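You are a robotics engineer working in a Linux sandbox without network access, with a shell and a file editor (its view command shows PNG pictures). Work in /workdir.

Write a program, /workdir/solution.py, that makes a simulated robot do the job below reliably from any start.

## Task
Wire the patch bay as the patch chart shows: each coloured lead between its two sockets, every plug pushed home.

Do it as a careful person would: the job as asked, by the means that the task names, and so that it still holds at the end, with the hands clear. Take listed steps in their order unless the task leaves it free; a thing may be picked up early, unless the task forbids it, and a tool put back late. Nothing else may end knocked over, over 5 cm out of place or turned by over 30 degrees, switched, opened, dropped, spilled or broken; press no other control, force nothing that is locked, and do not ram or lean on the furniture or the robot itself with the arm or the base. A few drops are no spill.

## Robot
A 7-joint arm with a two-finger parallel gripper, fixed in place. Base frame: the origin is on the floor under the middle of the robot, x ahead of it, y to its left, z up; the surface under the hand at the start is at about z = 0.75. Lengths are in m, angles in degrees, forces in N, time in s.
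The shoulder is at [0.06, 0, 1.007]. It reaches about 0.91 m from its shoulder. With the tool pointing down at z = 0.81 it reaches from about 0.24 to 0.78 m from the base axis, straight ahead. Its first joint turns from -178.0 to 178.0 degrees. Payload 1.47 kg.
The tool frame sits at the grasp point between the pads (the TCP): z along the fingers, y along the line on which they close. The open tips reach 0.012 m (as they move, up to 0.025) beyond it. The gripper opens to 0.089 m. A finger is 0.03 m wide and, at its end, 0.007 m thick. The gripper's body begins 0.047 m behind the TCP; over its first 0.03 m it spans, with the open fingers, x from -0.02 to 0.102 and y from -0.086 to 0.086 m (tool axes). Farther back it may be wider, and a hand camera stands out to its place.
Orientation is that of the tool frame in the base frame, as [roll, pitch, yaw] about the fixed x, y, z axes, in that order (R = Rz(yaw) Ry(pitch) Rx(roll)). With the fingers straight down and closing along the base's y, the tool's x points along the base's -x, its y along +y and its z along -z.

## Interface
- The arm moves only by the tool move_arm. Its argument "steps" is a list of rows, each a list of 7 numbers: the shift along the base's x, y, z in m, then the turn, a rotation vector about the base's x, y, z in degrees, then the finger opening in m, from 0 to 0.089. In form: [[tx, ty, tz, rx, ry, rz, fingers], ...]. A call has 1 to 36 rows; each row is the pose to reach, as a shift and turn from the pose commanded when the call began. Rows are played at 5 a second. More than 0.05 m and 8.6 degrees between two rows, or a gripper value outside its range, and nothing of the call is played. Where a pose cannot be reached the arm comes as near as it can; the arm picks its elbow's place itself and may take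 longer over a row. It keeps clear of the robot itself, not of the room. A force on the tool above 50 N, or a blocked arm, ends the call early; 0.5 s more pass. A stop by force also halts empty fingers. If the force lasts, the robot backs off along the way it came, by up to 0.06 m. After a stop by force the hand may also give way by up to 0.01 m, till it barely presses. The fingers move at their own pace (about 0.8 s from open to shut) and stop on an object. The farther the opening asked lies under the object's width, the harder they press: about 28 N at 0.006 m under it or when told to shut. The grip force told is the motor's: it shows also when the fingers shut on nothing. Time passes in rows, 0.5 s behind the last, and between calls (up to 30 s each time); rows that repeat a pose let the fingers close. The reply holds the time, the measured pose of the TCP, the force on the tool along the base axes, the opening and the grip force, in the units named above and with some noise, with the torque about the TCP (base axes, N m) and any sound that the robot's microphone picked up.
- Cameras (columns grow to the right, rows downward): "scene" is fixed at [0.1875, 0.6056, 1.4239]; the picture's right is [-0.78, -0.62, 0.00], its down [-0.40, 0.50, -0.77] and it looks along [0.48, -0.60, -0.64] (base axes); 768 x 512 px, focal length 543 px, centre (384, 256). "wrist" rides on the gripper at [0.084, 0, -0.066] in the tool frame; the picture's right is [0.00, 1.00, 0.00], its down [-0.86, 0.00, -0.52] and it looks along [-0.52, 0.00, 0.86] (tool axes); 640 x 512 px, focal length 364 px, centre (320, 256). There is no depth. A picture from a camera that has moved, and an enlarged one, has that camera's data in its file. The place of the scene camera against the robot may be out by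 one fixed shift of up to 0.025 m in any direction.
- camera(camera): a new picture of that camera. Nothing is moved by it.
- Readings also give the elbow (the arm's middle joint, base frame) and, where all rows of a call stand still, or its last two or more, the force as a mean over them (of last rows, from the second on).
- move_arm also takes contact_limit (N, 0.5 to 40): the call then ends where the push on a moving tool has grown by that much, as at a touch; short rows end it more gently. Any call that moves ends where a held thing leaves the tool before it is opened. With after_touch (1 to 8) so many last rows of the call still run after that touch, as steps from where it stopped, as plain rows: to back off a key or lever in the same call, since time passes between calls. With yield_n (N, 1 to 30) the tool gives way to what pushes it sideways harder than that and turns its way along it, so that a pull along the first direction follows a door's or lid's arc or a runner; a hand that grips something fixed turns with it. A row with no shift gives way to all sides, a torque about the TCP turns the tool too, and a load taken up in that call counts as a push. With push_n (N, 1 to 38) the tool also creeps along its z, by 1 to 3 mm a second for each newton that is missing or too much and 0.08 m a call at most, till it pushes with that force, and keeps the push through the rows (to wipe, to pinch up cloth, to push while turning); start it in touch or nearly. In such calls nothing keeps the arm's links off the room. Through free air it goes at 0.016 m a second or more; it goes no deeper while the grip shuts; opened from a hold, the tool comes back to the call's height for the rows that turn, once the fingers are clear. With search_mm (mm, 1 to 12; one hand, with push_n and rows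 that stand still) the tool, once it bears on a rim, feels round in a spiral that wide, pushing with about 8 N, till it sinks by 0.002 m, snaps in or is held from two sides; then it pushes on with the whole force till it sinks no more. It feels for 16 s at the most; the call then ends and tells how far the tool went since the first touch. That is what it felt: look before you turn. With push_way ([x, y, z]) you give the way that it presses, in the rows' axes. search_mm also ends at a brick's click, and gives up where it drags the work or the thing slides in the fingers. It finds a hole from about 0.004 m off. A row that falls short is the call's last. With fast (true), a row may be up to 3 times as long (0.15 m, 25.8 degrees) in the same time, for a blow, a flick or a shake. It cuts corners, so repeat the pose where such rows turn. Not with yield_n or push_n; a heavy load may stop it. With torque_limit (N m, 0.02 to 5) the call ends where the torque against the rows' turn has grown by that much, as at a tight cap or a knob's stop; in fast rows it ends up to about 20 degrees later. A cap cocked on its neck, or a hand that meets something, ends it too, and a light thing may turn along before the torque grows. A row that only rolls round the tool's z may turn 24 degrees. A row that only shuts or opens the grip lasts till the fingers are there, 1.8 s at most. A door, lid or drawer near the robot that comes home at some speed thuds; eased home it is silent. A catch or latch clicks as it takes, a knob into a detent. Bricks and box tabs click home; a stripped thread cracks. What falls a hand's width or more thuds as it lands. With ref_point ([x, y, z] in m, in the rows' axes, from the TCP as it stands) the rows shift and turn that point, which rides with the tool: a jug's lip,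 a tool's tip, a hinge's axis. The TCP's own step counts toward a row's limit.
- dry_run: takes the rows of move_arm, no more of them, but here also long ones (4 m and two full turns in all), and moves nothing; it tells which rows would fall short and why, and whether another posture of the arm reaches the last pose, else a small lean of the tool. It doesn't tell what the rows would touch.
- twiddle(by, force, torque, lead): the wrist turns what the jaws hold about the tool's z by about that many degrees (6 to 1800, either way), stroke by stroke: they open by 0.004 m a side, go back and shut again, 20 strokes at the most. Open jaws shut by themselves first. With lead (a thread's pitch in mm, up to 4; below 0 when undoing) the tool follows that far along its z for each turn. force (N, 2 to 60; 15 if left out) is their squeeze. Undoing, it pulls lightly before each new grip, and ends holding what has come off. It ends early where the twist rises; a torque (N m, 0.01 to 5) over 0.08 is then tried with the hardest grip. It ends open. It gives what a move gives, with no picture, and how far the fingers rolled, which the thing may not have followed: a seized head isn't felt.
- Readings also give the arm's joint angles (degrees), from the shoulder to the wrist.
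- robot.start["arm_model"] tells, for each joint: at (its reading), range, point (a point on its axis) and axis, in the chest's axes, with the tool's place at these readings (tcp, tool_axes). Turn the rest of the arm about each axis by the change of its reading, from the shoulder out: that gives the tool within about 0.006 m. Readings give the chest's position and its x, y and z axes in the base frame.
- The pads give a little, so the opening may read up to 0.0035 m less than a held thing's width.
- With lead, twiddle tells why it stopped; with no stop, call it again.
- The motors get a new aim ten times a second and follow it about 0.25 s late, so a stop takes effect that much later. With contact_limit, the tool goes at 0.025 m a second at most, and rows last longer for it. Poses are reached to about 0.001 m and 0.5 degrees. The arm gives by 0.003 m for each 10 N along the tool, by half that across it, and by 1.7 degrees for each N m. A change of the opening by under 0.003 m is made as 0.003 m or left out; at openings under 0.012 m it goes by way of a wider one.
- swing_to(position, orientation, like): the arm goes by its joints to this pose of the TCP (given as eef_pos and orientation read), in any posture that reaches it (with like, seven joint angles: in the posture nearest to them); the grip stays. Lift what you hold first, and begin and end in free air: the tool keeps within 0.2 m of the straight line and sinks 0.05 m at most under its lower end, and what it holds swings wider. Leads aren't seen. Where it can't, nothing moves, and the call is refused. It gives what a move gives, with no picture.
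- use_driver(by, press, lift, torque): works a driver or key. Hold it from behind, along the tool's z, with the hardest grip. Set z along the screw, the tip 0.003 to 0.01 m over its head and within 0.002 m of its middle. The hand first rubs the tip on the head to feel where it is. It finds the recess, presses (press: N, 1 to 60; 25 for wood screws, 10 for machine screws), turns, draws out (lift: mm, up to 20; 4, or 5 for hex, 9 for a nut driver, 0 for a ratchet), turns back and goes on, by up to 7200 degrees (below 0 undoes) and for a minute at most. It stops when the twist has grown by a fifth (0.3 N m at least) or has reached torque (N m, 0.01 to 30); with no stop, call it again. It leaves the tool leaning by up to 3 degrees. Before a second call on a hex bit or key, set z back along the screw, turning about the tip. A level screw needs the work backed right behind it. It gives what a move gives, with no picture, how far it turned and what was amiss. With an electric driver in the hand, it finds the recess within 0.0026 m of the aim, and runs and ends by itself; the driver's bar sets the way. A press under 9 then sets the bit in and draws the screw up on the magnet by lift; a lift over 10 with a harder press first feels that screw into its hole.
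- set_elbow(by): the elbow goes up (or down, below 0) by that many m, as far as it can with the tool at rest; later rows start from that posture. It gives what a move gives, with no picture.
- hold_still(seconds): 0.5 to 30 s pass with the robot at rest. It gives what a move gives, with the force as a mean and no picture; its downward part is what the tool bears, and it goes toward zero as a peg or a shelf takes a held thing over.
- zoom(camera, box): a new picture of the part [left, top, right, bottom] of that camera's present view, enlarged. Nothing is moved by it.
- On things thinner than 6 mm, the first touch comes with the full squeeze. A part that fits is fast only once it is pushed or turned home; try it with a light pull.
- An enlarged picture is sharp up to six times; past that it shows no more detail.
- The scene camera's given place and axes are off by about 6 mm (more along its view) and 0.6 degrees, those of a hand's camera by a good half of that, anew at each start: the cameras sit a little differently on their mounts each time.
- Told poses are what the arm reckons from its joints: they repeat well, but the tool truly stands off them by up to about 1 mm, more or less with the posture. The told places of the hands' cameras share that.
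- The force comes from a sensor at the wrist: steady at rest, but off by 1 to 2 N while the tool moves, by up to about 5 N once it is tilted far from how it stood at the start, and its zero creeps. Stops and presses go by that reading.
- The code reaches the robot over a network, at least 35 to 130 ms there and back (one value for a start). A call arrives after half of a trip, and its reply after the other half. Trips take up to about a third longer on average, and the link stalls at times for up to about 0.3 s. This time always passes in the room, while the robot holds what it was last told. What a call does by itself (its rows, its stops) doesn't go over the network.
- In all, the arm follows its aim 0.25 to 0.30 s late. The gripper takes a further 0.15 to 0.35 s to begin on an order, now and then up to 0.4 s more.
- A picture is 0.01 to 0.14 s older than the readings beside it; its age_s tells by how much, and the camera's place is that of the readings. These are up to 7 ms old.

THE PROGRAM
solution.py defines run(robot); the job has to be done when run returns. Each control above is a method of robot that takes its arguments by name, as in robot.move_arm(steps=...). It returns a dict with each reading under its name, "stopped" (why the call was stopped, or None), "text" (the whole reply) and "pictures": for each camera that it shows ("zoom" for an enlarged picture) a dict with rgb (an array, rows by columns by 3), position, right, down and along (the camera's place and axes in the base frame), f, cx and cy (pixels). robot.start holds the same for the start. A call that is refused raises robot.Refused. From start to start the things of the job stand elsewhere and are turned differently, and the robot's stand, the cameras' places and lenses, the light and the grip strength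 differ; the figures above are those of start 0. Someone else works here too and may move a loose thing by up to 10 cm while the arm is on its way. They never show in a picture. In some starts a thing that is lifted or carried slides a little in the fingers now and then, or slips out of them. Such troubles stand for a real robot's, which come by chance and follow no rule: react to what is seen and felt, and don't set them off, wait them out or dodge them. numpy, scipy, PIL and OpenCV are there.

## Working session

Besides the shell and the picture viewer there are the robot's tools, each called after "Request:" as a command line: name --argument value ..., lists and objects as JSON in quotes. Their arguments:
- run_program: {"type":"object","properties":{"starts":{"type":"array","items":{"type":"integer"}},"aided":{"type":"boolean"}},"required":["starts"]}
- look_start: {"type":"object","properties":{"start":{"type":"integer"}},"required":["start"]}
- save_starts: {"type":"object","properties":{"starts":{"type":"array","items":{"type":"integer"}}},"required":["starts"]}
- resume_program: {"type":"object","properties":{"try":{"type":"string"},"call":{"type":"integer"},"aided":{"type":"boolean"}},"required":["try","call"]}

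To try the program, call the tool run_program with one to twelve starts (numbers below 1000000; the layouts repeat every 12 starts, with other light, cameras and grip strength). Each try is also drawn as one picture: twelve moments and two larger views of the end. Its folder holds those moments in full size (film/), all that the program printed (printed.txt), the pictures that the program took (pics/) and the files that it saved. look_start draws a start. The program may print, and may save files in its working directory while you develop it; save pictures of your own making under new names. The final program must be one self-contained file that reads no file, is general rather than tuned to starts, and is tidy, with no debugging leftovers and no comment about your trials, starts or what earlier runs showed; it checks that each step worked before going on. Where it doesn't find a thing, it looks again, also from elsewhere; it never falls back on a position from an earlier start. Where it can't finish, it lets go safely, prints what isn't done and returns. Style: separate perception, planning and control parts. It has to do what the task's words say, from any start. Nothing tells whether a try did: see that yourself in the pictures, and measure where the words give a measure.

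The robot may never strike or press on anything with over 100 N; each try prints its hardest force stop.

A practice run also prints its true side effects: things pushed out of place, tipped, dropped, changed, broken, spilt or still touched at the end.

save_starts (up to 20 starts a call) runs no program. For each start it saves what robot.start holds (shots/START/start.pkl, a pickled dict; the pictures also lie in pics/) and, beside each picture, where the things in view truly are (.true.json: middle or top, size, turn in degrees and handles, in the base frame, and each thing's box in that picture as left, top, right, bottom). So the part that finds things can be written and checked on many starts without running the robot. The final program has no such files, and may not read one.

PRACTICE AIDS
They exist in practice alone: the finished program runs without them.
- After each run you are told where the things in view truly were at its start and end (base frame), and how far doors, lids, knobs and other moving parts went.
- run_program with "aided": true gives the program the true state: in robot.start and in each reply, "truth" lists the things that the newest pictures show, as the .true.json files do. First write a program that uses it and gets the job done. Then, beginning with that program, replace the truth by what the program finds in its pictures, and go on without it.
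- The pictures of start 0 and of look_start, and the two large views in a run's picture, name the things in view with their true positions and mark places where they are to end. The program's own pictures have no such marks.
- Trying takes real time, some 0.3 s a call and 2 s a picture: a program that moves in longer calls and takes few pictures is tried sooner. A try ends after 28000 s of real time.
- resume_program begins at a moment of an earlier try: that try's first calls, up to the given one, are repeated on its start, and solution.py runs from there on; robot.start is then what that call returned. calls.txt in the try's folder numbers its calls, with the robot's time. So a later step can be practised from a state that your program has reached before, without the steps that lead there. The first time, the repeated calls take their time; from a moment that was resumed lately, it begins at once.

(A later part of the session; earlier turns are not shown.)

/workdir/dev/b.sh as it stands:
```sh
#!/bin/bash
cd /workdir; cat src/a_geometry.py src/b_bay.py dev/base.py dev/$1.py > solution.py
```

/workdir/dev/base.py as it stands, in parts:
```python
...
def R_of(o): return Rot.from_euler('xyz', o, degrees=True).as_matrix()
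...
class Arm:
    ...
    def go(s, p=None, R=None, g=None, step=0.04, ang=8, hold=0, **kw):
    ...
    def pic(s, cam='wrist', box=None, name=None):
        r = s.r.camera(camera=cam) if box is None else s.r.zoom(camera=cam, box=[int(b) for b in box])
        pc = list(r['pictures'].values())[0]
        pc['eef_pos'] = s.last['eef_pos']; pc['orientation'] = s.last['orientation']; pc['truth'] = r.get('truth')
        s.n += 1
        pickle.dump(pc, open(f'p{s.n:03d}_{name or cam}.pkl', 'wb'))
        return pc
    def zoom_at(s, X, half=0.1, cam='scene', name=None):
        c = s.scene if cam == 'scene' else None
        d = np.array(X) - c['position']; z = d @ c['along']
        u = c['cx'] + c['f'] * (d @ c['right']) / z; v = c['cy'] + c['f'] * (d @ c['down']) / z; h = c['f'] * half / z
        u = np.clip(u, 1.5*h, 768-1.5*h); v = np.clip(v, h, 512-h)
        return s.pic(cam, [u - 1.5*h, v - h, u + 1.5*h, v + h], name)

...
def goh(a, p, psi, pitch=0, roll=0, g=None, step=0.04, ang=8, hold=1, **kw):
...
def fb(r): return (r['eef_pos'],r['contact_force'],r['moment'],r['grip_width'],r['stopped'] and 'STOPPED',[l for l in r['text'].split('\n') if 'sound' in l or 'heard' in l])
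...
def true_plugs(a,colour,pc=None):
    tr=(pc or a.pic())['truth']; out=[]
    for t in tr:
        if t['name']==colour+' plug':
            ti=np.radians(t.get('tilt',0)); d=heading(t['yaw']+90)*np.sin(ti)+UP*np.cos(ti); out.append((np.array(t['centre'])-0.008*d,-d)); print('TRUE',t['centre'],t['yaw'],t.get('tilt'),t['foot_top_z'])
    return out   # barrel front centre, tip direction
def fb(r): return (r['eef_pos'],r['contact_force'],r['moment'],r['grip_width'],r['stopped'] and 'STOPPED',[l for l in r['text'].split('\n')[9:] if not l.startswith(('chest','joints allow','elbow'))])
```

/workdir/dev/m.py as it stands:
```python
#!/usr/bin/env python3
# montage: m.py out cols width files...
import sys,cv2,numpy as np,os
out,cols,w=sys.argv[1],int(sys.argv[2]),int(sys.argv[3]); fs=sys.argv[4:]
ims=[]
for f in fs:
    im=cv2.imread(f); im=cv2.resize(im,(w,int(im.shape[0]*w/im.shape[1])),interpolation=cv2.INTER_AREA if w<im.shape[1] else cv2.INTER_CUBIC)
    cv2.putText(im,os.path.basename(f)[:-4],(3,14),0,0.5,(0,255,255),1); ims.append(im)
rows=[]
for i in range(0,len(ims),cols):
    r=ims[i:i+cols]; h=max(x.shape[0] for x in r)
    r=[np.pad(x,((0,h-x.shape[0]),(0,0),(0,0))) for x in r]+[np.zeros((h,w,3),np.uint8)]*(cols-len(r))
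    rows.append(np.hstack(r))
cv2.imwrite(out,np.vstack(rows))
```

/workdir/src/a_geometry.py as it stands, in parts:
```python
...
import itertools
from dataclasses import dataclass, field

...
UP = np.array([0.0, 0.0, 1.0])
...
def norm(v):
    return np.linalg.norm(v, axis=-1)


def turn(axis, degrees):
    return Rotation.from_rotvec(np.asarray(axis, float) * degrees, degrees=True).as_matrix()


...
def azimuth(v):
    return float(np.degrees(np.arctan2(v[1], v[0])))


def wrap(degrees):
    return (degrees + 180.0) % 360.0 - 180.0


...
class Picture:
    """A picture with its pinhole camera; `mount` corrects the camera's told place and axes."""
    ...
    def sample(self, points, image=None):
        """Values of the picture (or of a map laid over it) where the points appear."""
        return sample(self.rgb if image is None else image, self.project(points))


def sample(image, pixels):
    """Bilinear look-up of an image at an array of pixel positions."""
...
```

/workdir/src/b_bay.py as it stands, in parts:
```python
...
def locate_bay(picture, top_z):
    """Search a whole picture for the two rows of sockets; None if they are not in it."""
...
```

Request:
resume_program --try "011_start0" --call 83 --aided true

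```text
start 0: the program ran to its end; ended at 165 s after 34 calls; force stops 0; side effects: none; picture: runs/013_start0/film.png
truly, at the start (base frame, m): green patch lead middle [0.607, 0.322, 0.753]; green plug middle [0.488, 0.347, 0.757], turned -91.0 degrees; green plug middle [0.487, 0.301, 0.757], turned -91.0 degrees; white patch lead middle [0.589, 0.223, 0.753]; white plug middle [0.468, 0.245, 0.757], turned -89.0 degrees; white plug middle [0.469, 0.199, 0.757], turned -89.0 degrees; red patch lead middle [0.81, 0.153, 0.753]; red plug middle [0.695, 0.193, 0.757], turned -98.0 degrees; red plug middle [0.688, 0.148, 0.757], turned -98.0 degrees; blue patch lead middle [0.669, -0.28, 0.753]; blue plug middle [0.549, -0.256, 0.757], turned -90.0 degrees; blue plug middle [0.549, -0.302, 0.757], turned -90.0 degrees; yellow patch lead middle [0.711, -0.361, 0.754]; yellow plug middle [0.592, -0.334, 0.757], turned -92.0 degrees; yellow plug middle [0.591, -0.38, 0.757], turned -92.0 degrees; purple patch lead middle [0.589, -0.38, 0.753]
truly, at the end (base frame, m): green patch lead middle [0.607, 0.322, 0.753]; green plug middle [0.488, 0.347, 0.757], turned -91.0 degrees; green plug middle [0.487, 0.301, 0.757], turned -91.0 degrees; white patch lead middle [0.652, -0.045, 0.903]; white plug middle [0.589, -0.068, 0.813], turned -114.0 degrees; white plug middle [0.65, -0.112, 0.825], turned -6.0 degrees; red patch lead middle [0.81, 0.153, 0.753]; red plug middle [0.695, 0.193, 0.757], turned -98.0 degrees; red plug middle [0.688, 0.148, 0.757], turned -98.0 degrees; blue patch lead middle [0.669, -0.28, 0.753]; blue plug middle [0.549, -0.256, 0.757], turned -90.0 degrees; blue plug middle [0.549, -0.302, 0.757], turned -90.0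 degrees; yellow patch lead middle [0.711, -0.361, 0.754]; yellow plug middle [0.592, -0.334, 0.757], turned -92.0 degrees; purple plug middle [0.467, -0.376, 0.757], turned -81.0 degrees; purple plug middle [0.474, -0.421, 0.757], turned -81.0 degrees
0.02], 0.014, None, [])
8 [-179.9, -0.1, 165.1] ([0.5897, -0.0678, 0.8528], [-0.2, 1.0, 8.3], [0.01, 0.1, 0.02], 0.014, None, [])
10 [179.8, -0.1, 165.1] ([0.5896, -0.0681, 0.8527], [1.0, -0.3, 9.6], [-0.06, 0.07, 0.02], 0.014, None, [])
12 [179.7, -0.1, 165.1] ([0.5896, -0.0681, 0.8524], [0.7, 0.1, 11.3], [-0.03, 0.09, 0.01], 0.014, None, [])
14 [179.7, -0.1, 165.2] ([0.5893, -0.0681, 0.8518], [-0.1, 0.2, 14.1], [-0.03, 0.11, 0.01], 0.014, None, [])
16 [179.7, -0.1, 165.1] ([0.5894, -0.0678, 0.8473], [0.9, 0.0, 9.2], [-0.04, 0.01, 0.01], 0.014, None, [])
18 [179.8, -0.3, 165.2] ([0.5896, -0.0679, 0.8416], [-1.1, 0.5, 17.4], [-0.07, 0.08, 0.0], 0.014, None, ['heard: snap'])
20 [180.0, -0.3, 165.0] ([0.5896, -0.0677, 0.8416], [-0.8, 1.1, 20.7], [-0.02, 0.04, -0.01], 0.014, None, [])
22 [180.0, -0.2, 165.1] ([0.5895, -0.0676, 0.8416], [0.4, 0.0, 22.1], [0.0, 0.05, 0.01], 0.014, None, [])
24 [-180.0, -0.1, 165.1] ([0.5895, -0.0676, 0.8415], [0.0, 0.0, 23.6], [0.01, 0.05, 0.01], 0.014, None, [])
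26 [-180.0, -0.1, 165.1] ([0.5895, -0.0676, 0.8415], [-0.4, 0.3, 25.4], [-0.01, 0.08, 0.01], 0.014, None, [])
[180.0, -0.3, 165.1] ([0.5895, -0.0676, 0.8416], [0.9, 0.5, 3.0], [-0.01, 0.01, 0.01], 0.0136, None, [])
STOP time_s: 153.6; eef_pos: [0.5893, -0.0679, 0.9788]; orientation: [180.0, -0.2, 165.0]; contact_force: [0.4, 0.2, 0.4]; moment: [-0.03, 0.06, 0.0]; grip_width: 0.0244; grasp_force: 0.1; joint angles: [0.0, 58.4, -34.3, 30.3, -151.2, -95.9, -1.7]; elbow: [0.3321, -0.0301, 1.1241]; out of reach, approached as far as the arm can: row 5 (row 5: joint 6 at its end (1 is at the shoulder); short by 0.032 m and 0.0 degrees); joints allow a turn about the tool's z of: [180.0, -180.0]; chest position: [0.0002, 0.0, 1.007]; chest axes: [[1.0, 0.0, 0.0], [0.0, 1.0, 0.0], [0.0, 0.0, 1.0]]
TRUE [0.589, -0.068, 0.813] -114.0 0 [0.775, 0.851]
TRUE [0.65, -0.112, 0.825] -6.0 0 [0.787, 0.863]
STOP time_s: 164.7; eef_pos: [0.4024, 0.1364, 1.0291]; orientation: [-158.2, 20.8, -17.3]; contact_force: [0.1, -0.1, 0.1]; moment: [-0.01, 0.03, 0.02]; grip_width: 0.0888; grasp_force: 0.0; joint angles: [57.6, 29.0, -73.8, 101.7, -131.2, -94.7, 175.2]; elbow: [0.1861, 0.1039, 1.2561]; out of reach, approached as far as the arm can: row 7 (row 7: joint 6, 7 at its end (1 is at the shoulder); short by 0.001 m and 6.0 degrees); joints allow a turn about the tool's z of: [0.0, -360.0]; chest position: [0.0002, 0.0, 1.007]; chest axes: [[1.0, 0.0, 0.0], [0.0, 1.0, 0.0], [0.0, 0.0, 1.0]]
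```

```bash
cd /workdir; ls runs/013_start0 runs/013_start0/pics | tr '\n' ' '; python3 dev/m.py tmp/a.png 3 660 $(ls runs/013_start0/pics/*.png | tail -10)
```

```text
runs/013_start0: calls.txt film film.png p001_scene.pkl p002_wrist.pkl p003_wrist.pkl p004_scene.pkl p005_wrist.pkl p006_geo.pkl p007_geo.pkl p008_geo.pkl p009_geo.pkl p010_geo.pkl p011_geo.pkl p012_geo.pkl pics printed.txt solution.py  runs/013_start0/pics: 107_scene.json 107_scene.png 110_wrist.json 110_wrist.png 114_wrist.json 114_wrist.png 115_zoom.json 115_zoom.png 134_wrist.json 134_wrist.png 136_zoom.json 136_zoom.png 137_wrist.json 137_wrist.png 139_zoom.json 139_zoom.png 140_wrist.json 140_wrist.png 143_zoom.json 143_zoom.png 145_zoom.json 145_zoom.png 146_wrist.json 146_wrist.png 
```

View /workdir/tmp/a.png

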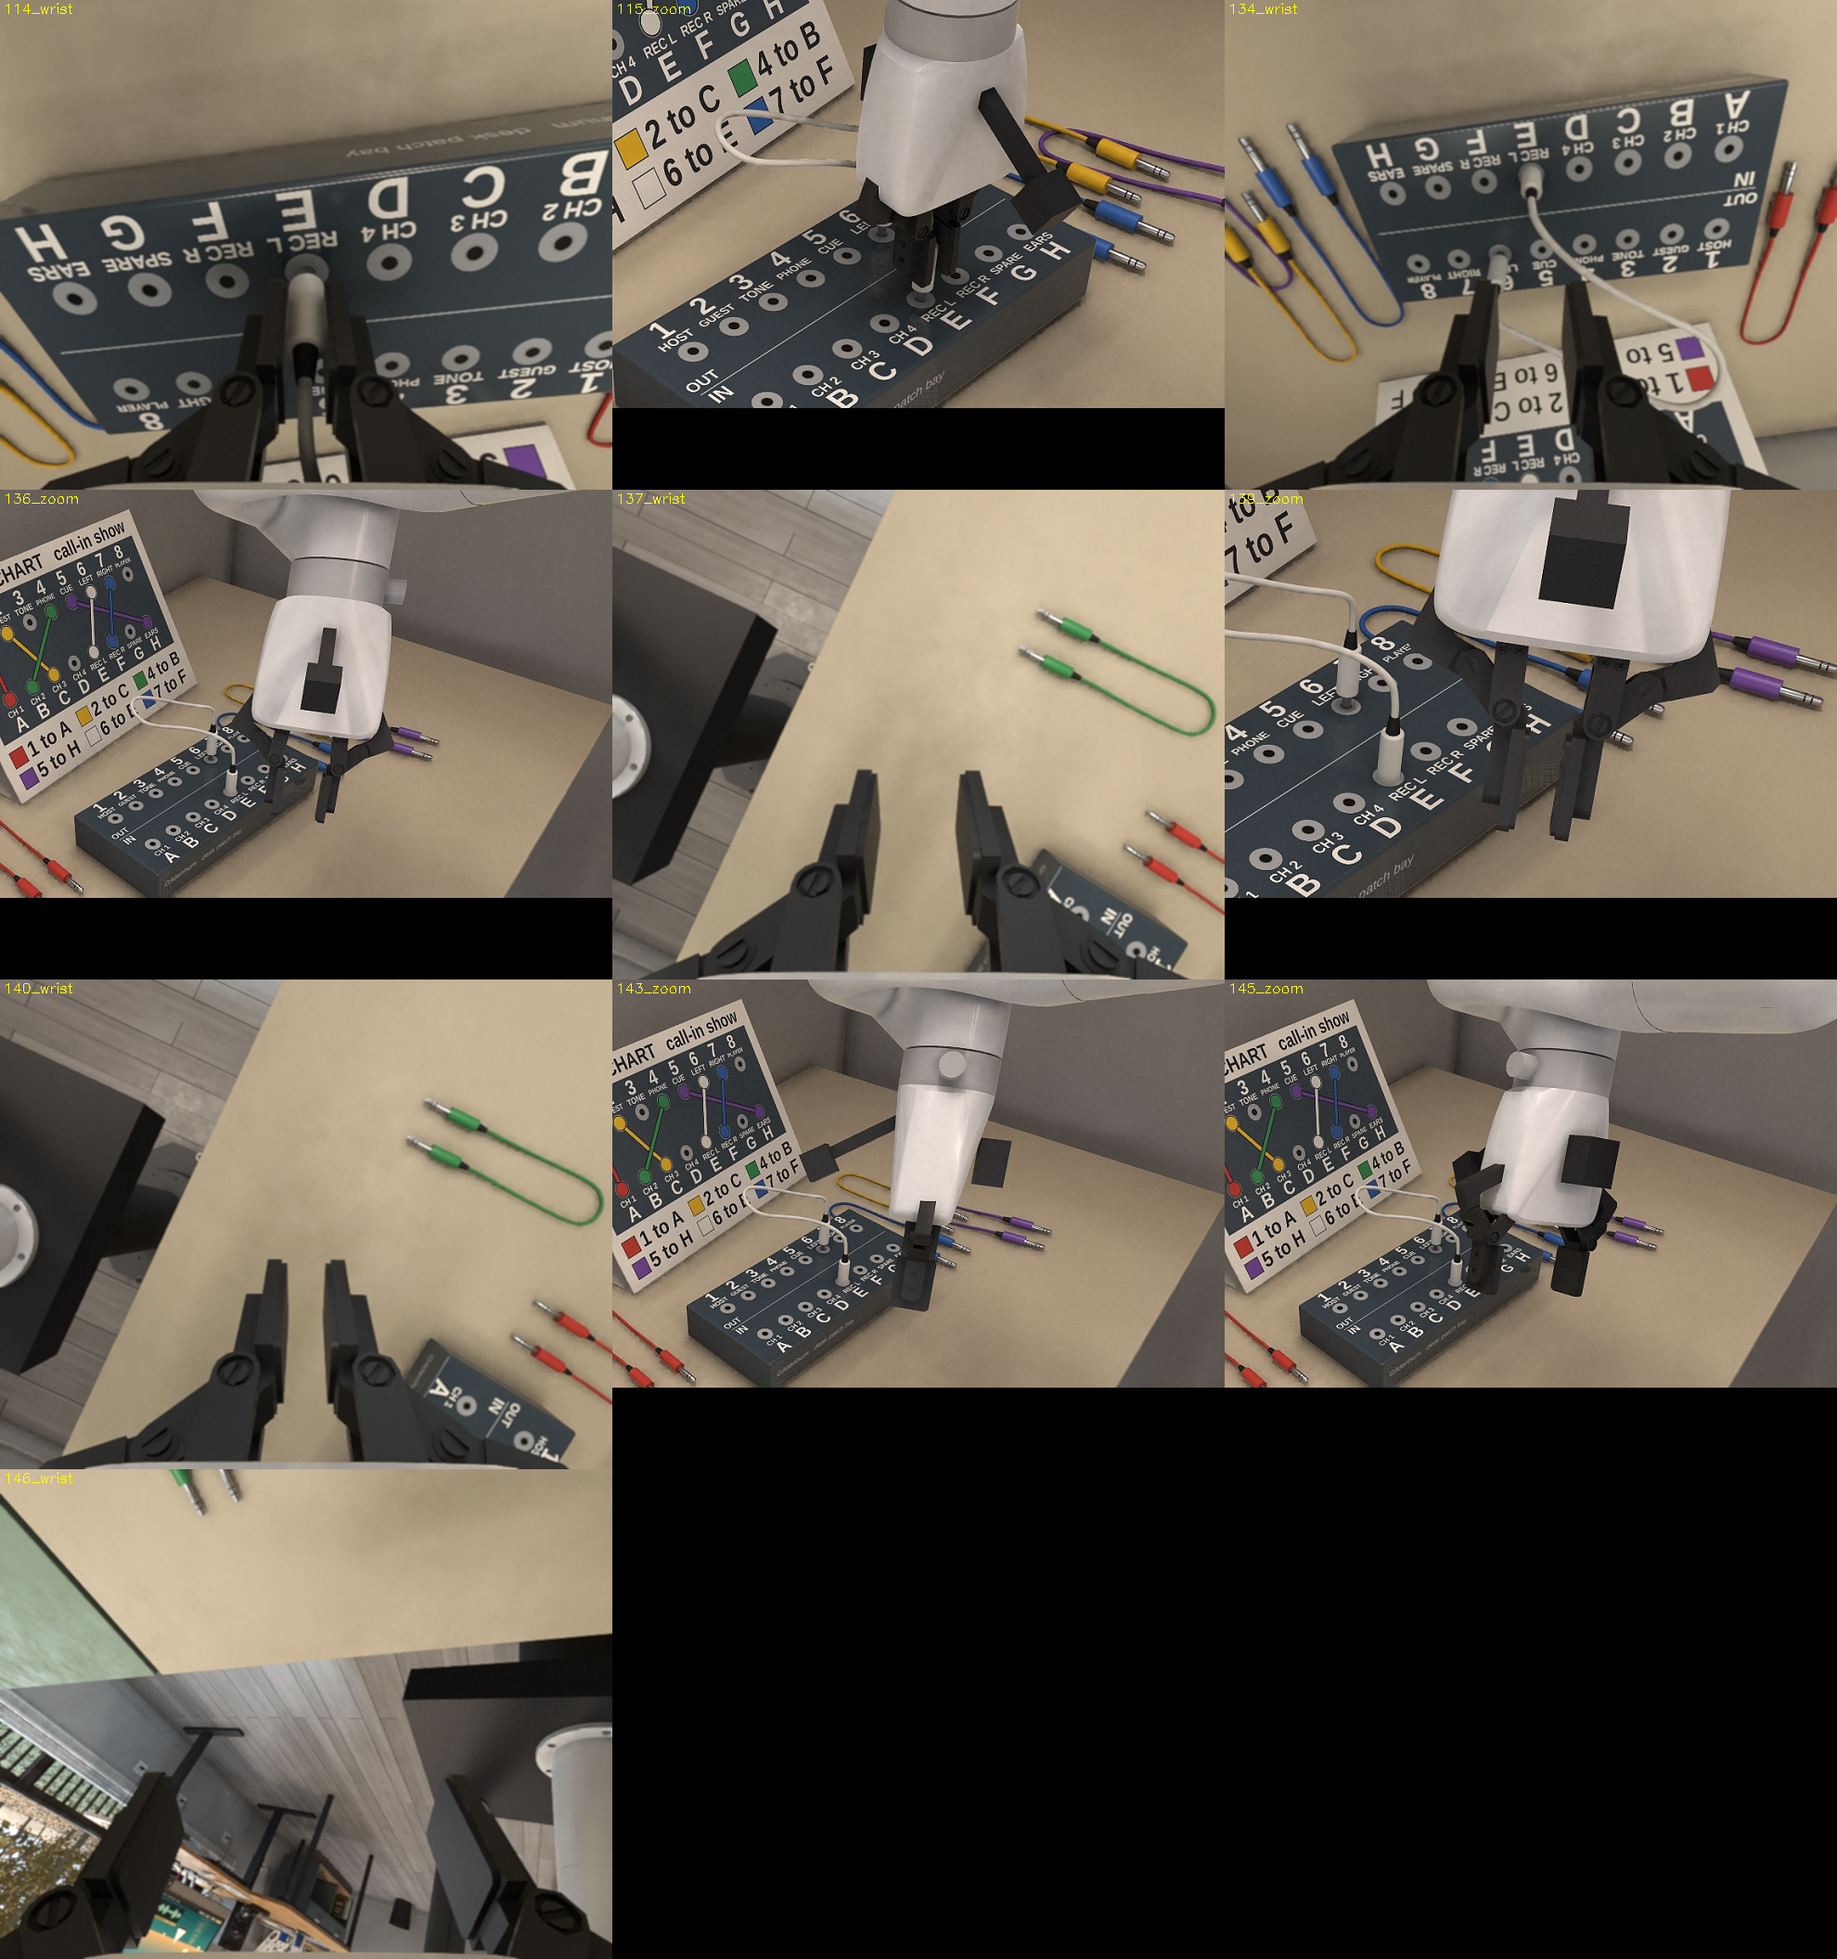

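```bash
cd /workdir; cat > dev/lib.py <<'E'
import glob,pickle,sys,os,time
for f in sorted(glob.glob('/workdir/src/*.py')): exec(compile(open(f).read(),f,'exec'))
def load(f): return pickle.load(open(f,'rb'))
def save(name,rgb): cv2.imwrite(f'/workdir/tmp/{name}.png',np.ascontiguousarray(np.clip(rgb,0,255).astype(np.uint8)[...,::-1]) if rgb.ndim==3 else np.clip(rgb,0,255).astype(np.uint8))
def tile(ims,cols):
    h=max(i.shape[0] for i in ims); w=max(i.shape[1] for i in ims)
    ims=[np.dstack([i]*3) if i.ndim==2 else i for i in ims]
    ims=[np.pad(i,((0,h-i.shape[0]),(0,w-i.shape[1]),(0,0))) for i in ims]; ims+=[ims[0]*0]*(-len(ims)%cols)
    return np.vstack([np.hstack(ims[i:i+cols]) for i in range(0,len(ims),cols)])
np.set_printoptions(suppress=True,precision=4,linewidth=170)
E
cat > dev/t4.py <<'E'
exec(open('/workdir/dev/lib.py').read())
out=[]
for f,ax in (('p006',1),('p010',0)):
    d=load(f'runs/013_start0/{f}_geo.pkl'); P=Picture(d); R=Rotation.from_euler('xyz',d['orientation'],degrees=True).as_matrix()
    z,u=np.mgrid[-0.27:0.05:0.0004,-0.12:0.12:0.0004]
    im=(255*(P.sample(np.array(d['eef_pos'])+z[...,None]*R[:,2]+u[...,None]*R[:,ax])/255)**0.6).astype(np.uint8)
    for k in range(-26,5,2):
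        y=int((k/100+0.27)/0.0004); im[y,::3]=(255,0,0); cv2.putText(im,str(k),(0,y),0,0.4,(255,255,0))
    for k in range(-10,12,2):
        x=int((k/100+0.12)/0.0004); im[::3,x]=(255,0,0); cv2.putText(im,str(k),(x,12),0,0.4,(255,255,0))
    out.append(im)
save('a',tile(out,2))
E
python3 dev/t4.py
cat > dev/e10.py <<'E'
def run(robot):
    a = Arm(robot); a.scene=a.pic('scene'); a.psi=165
    S=np.array([0.589,-0.068,0.805])
    r=a.last=robot.move_arm(steps=[[0,0,0,0,0,0,0]]*8,push_n=1,push_way=[0,0,-1],yield_n=1); print(r['orientation'],fb(r))
    a.p=np.array(r['eef_pos']); a.R=R_of(r['orientation'])
    a.go(g=0.024,hold=2)
    F,t=min(true_plugs(a,'white'),key=lambda p:norm(p[0]-a.p)); print(F,t)
    goh(a,F+[0,0,0.034],165,40,step=0.005); print(fb(a.go(g=0,hold=2))); a.pic(); a.zoom_at(S+0.08*UP,0.13)
    for f in (10,14,16,18,20,22,24,26):
        r=a.last=robot.move_arm(steps=[[0,0,0,0,0,0,0]]*8,push_n=f,push_way=[0,0,-1],yield_n=1)
        print(f,r['orientation'],fb(r))
    r=a.last=robot.move_arm(steps=[[0,0,0,0,0,0,0]]*8,push_n=1,push_way=[0,0,-1],yield_n=1); print(r['orientation'],fb(r))
E
dev/b.sh e10
```

```text
(no output)
```

View /workdir/tmp/a.png

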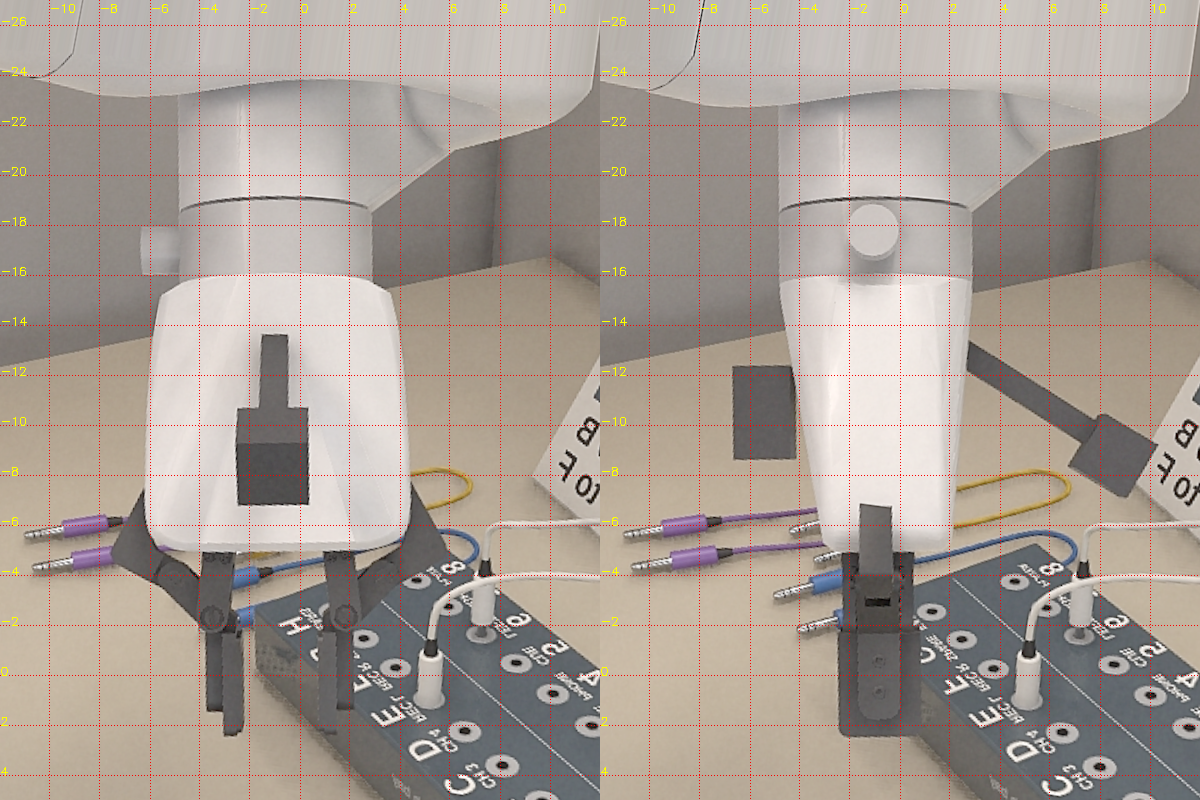

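Request:
resume_program --try "011_start0" --call 83 --aided true

```text
start 0: the program ran to its end; ended at 146 s after 17 calls; force stops 0; side effects: pb white lead a is still touched; pb white lead is still touched; picture: runs/014_start0/film.png
truly, at the start (base frame, m): green patch lead middle [0.607, 0.322, 0.753]; green plug middle [0.488, 0.347, 0.757], turned -91.0 degrees; green plug middle [0.487, 0.301, 0.757], turned -91.0 degrees; white patch lead middle [0.589, 0.223, 0.753]; white plug middle [0.468, 0.245, 0.757], turned -89.0 degrees; white plug middle [0.469, 0.199, 0.757], turned -89.0 degrees; red patch lead middle [0.81, 0.153, 0.753]; red plug middle [0.695, 0.193, 0.757], turned -98.0 degrees; red plug middle [0.688, 0.148, 0.757], turned -98.0 degrees; blue patch lead middle [0.669, -0.28, 0.753]; blue plug middle [0.549, -0.256, 0.757], turned -90.0 degrees; blue plug middle [0.549, -0.302, 0.757], turned -90.0 degrees; yellow patch lead middle [0.711, -0.361, 0.754]; yellow plug middle [0.592, -0.334, 0.757], turned -92.0 degrees; yellow plug middle [0.591, -0.38, 0.757], turned -92.0 degrees; purple patch lead middle [0.589, -0.38, 0.753]
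truly, at the end (base frame, m): green patch lead middle [0.607, 0.322, 0.753]; green plug middle [0.488, 0.347, 0.757], turned -91.0 degrees; green plug middle [0.487, 0.301, 0.757], turned -91.0 degrees; white patch lead middle [0.663, -0.054, 0.851]; white plug middle [0.589, -0.068, 0.813], turned -114.0 degrees; white plug middle [0.65, -0.112, 0.825], turned -6.0 degrees; red patch lead middle [0.81, 0.153, 0.753]; red plug middle [0.695, 0.193, 0.757], turned -98.0 degrees; red plug middle [0.688, 0.148, 0.757], turned -98.0 degrees; blue patch lead middle [0.669, -0.28, 0.753]; blue plug middle [0.549, -0.256, 0.757], turned -90.0 degrees; blue plug middle [0.549, -0.302, 0.757], turned -90.0 degrees; yellow patch lead middle [0.711, -0.361, 0.754]; yellow plug middle [0.592, -0.334, 0.757], turned -92.0 degrees; yellow plug middle [0.591, -0.38, 0.757], turned -92.0 degrees; purple patch lead middle [0.589, -0.38, 0.753]
[179.1, 46.4, 164.5] ([0.5695, -0.0628, 0.8478], [0.1, 0.8, 1.2], [-0.04, 0.11, -0.03], 0.0136, None, [])
TRUE [0.589, -0.068, 0.824] -114.0 0 [0.786, 0.862]
TRUE [0.65, -0.112, 0.825] -6.0 0 [0.787, 0.863]
[ 0.589 -0.068  0.816] [-0. -0. -1.]
([0.5893, -0.0677, 0.8506], [-0.3, 1.1, 0.4], [-0.04, 0.04, 0.01], 0.0136, None, [])
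10 [-179.8, -39.9, 164.7] ([0.5894, -0.0677, 0.8505], [0.7, 0.4, 11.0], [-0.08, 0.01, 0.04], 0.0136, None, [])
14 [-179.8, -39.9, 164.6] ([0.5894, -0.0677, 0.85], [-0.3, 0.3, 14.7], [-0.08, 0.04, 0.03], 0.0136, None, [])
16 [-179.8, -39.9, 164.6] ([0.5891, -0.0676, 0.8493], [-1.0, 0.3, 16.7], [-0.07, 0.07, 0.03], 0.0136, None, [])
18 [180.0, -39.5, 164.8] ([0.5885, -0.0675, 0.8395], [-1.1, 0.7, 15.3], [-0.11, 0.08, 0.05], 0.0136, None, ['heard: snap'])
20 [179.9, -39.1, 164.8] ([0.5884, -0.0675, 0.8395], [0.6, 0.4, 19.5], [-0.12, 0.04, 0.05], 0.0136, None, [])
22 [-179.5, -39.0, 164.8] ([0.5883, -0.0672, 0.8392], [-0.7, 0.2, 22.7], [-0.05, 0.06, 0.0], 0.0136, None, [])
24 [-179.6, -38.9, 164.8] ([0.5881, -0.0672, 0.8388], [1.1, 1.3, 23.1], [0.0, 0.02, 0.06], 0.0131, None, [])
26 [-179.5, -38.9, 164.8] ([0.588, -0.0672, 0.8383], [0.0, 0.5, 25.2], [-0.04, 0.03, 0.0], 0.0136, None, [])
[-179.6, -38.7, 164.9] ([0.5877, -0.0671, 0.8383], [0.0, 0.6, 2.6], [-0.09, 0.09, 0.04], 0.0131, None, [])
```

```bash
cd /workdir; df -h . | tail -1; cat runs/013_start0/pics/114_wrist.json | head -c 700; echo
cat >> src/a_geometry.py <<'E'
@dataclass
class Pose:
    """A pose of the tool. Yaw is the azimuth of its camera side, counted on through full turns;
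    at zero pitch the fingers point down, and with more pitch they point towards the camera side."""
    position: np.ndarray
    yaw: float
    pitch: float = 0.0
    roll: float = 0.0

    @property
    def angles(self):
        return np.array([self.yaw, self.pitch, self.roll], float)

    @cached_property
    def axes(self):
        return Rotation.from_euler("ZYX", [self.yaw, -self.pitch, self.roll + 180], degrees=True).as_matrix()

    @staticmethod
    def placing(local, point, *angles):
        """The pose with these angles that brings a point of the tool frame to a point of the room."""
        return Pose(point - Pose(point, *angles).axes @ local, *angles)

    @staticmethod
    def read(reading, near_yaw):
        roll, pitch, yaw = reading["orientation"]
        return Pose(np.array(reading["eef_pos"]), near_yaw + wrap(yaw - near_yaw), -pitch, wrap(roll - 180))

    def to_base(self, local):
        return self.position + np.asarray(local) @ self.axes.T

    def to_local(self, points):
        return (points - self.position) @ self.axes

    def shifted(self, shift):
        return Pose(self.position + shift, *self.angles)

    def backed(self, distance):
        return self.shifted(-distance * self.axes[:, 2])

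    def raised_to(self, z):
        return self.shifted(max(z - self.position[2], 0) * UP)

    def towards(self, other, share):
        angles = self.angles + share * (other.angles - self.angles)
        return Pose(self.position + share * (other.position - self.position), *angles)


def densify(poses, step, degrees=8.0):
    """The way through the poses, without the first, in steps of limited length and turn."""
    way = []
    for start, end in zip(poses, poses[1:]):
        change = np.abs(end.angles - start.angles)
        spin = np.hypot(change[0] + change[2], change[1])
        count = int(max(norm(end.position - start.position) / step, spin / degrees)) + 1
        way += [start.towards(end, (k + 1) / count) for k in range(count)]
    return way


E
sed -i 's/^from dataclasses import dataclass, field/from dataclasses import dataclass, field\nfrom functools import cached_property/' src/a_geometry.py
cat > dev/log.py <<'E'


# ---- dev logging ----
import pickle as _pk
class _Spy:
    def __init__(s, robot):
        s._r = robot; s.start = robot.start; s.Refused = robot.Refused; s.meta = []; s.tag = ''; s.extra = {}
        s.log = open('moves.txt', 'w')
    def __getattr__(s, name):
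        f = getattr(s._r, name)
        def call(**kw):
            r = f(**kw)
            if r.get('pictures'):
                pc = {k: v for k, v in list(r['pictures'].values())[0].items() if k != 'rgb'}
                pc.update({k: r.get(k) for k in ('eef_pos', 'orientation', 'grip_width', 'truth', 'time_s')}, tag=s.tag, **s.extra)
                s.meta.append(pc); _pk.dump(s.meta, open('meta.pkl', 'wb')); s.truth = r.get('truth')
            opts = {k: (len(v) if k == 'steps' else np.round(v, 3).tolist() if not isinstance(v, str) else v) for k, v in kw.items()}
            odd = [l for l in r['text'].split('\n') if l and not l.startswith(('time_s', 'eef_pos', 'orient', 'contact_f', 'moment', 'grip_w', 'grasp_f', 'joint', 'elbow', 'chest'))]
            print(r.get('time_s'), len(s.meta) - 1, name, opts, *(r.get(k) for k in ('eef_pos', 'orientation', 'contact_force', 'grip_width', 'joint angles')), odd or '', file=s.log, flush=True)
            return r
        return call
_run = run
def run(robot):
    global SPY
    SPY = _Spy(robot); _run(SPY)
E
cat > dev/c1.py <<'E'
CAMERA = np.array([0.084, 0.0, -0.066])
def viewing(point, distance, yaw, pitch, rise=0.0):
    a = np.radians(31.2 - rise)
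    return Pose.placing(CAMERA + distance * np.array([-np.sin(a), 0, np.cos(a)]), np.asarray(point, float), yaw, pitch)
class Arm:
    def __init__(self, robot):
        self.robot, self.reading = robot, robot.start
        self.pose = Pose.read(self.reading, azimuth(self.reading["eef_pos"]) - self.reading["joint angles"][6]); self.opening = 0.089
    def move(self, *poses, step=0.045, rest=2):
        way = densify([self.pose, *poses], step); way += way[-1:] * rest
        for k in range(0, len(way), 36):
            part = way[k:k + 36]
            rows = [np.r_[p.position - self.pose.position, Rotation.from_matrix(p.axes @ self.pose.axes.T).as_rotvec(degrees=True), self.opening].tolist() for p in part]
            self.reading = self.robot.move_arm(steps=rows); self.pose = part[-1]
            if self.reading['stopped'] or 'out of reach' in self.reading['text']:
                print('SHORT', self.pose); self.pose = Pose.read(self.reading, self.pose.yaw); return
    def pic(self, tag):
        SPY.tag = tag
        return self.robot.camera(camera='wrist')['pictures']['wrist']
def run(robot):
    a = Arm(robot); b = locate_bay(Picture(robot.start['pictures']['scene']), 0.805); B = b.origin; s = np.sign(a.pose.yaw); ps = []
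    for d, y, p in [(0.26, 140 * s, -5), (0.28, 70 * s, 35), (0.24, 0, 20), (0.28, -70 * s, 10), (0.28, -70 * s, 45), (0.34, 0, 50)]:
        a.move(viewing(B, d, y, p)); ps.append(Picture(a.pic('cal')))
    a.move(viewing(B + [0.22, 0, 0.08], 0.45, 0, 70, 10)); a.pic('chart')
    for x, y in [(0.68, 0), (0.68, 0.36), (0.45, 0.36), (0.45, 0), (0.45, -0.36), (0.68, -0.36)]:
        a.move(viewing([x, y, 0.757], 0.38, 0, 25 if x < 0.5 else 35, 12)); a.pic('survey')
    a.opening = 0.028
    for name in ('purple plug', 'yellow plug', 'white plug'):
        pl = [t for t in robot.start['truth'] if t['name'] == name]
        if pl and name != 'purple plug':
            c = np.array(pl[0]['centre'])
            for y, p in ((30, 35), (-30, 35)):
                a.move(viewing(c, 0.24, y, p, 14)); a.pic('near')
    for e in [(90, -35), (165, -40), (0, 30)]:
        a.move(Pose(np.array([0.55, 0, 0.95]), *e), rest=4); print(e, a.reading.get('mean force'), a.reading['joint angles'])
E
cat src/a_geometry.py src/b_bay.py dev/c1.py dev/log.py > solution.py
```

```text
/dev/vda        252G  1.8G   80G   3% /
{"position": [0.5075, -0.048, 0.9179], "right": [0.2588, 0.9659, 0.0025], "down": [0.8259, -0.2226, 0.5179], "along": [0.5008, -0.1321, -0.8555], "f": 364.3, "cx": 320.0, "cy": 256.0, "age_s": 0.025}
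```

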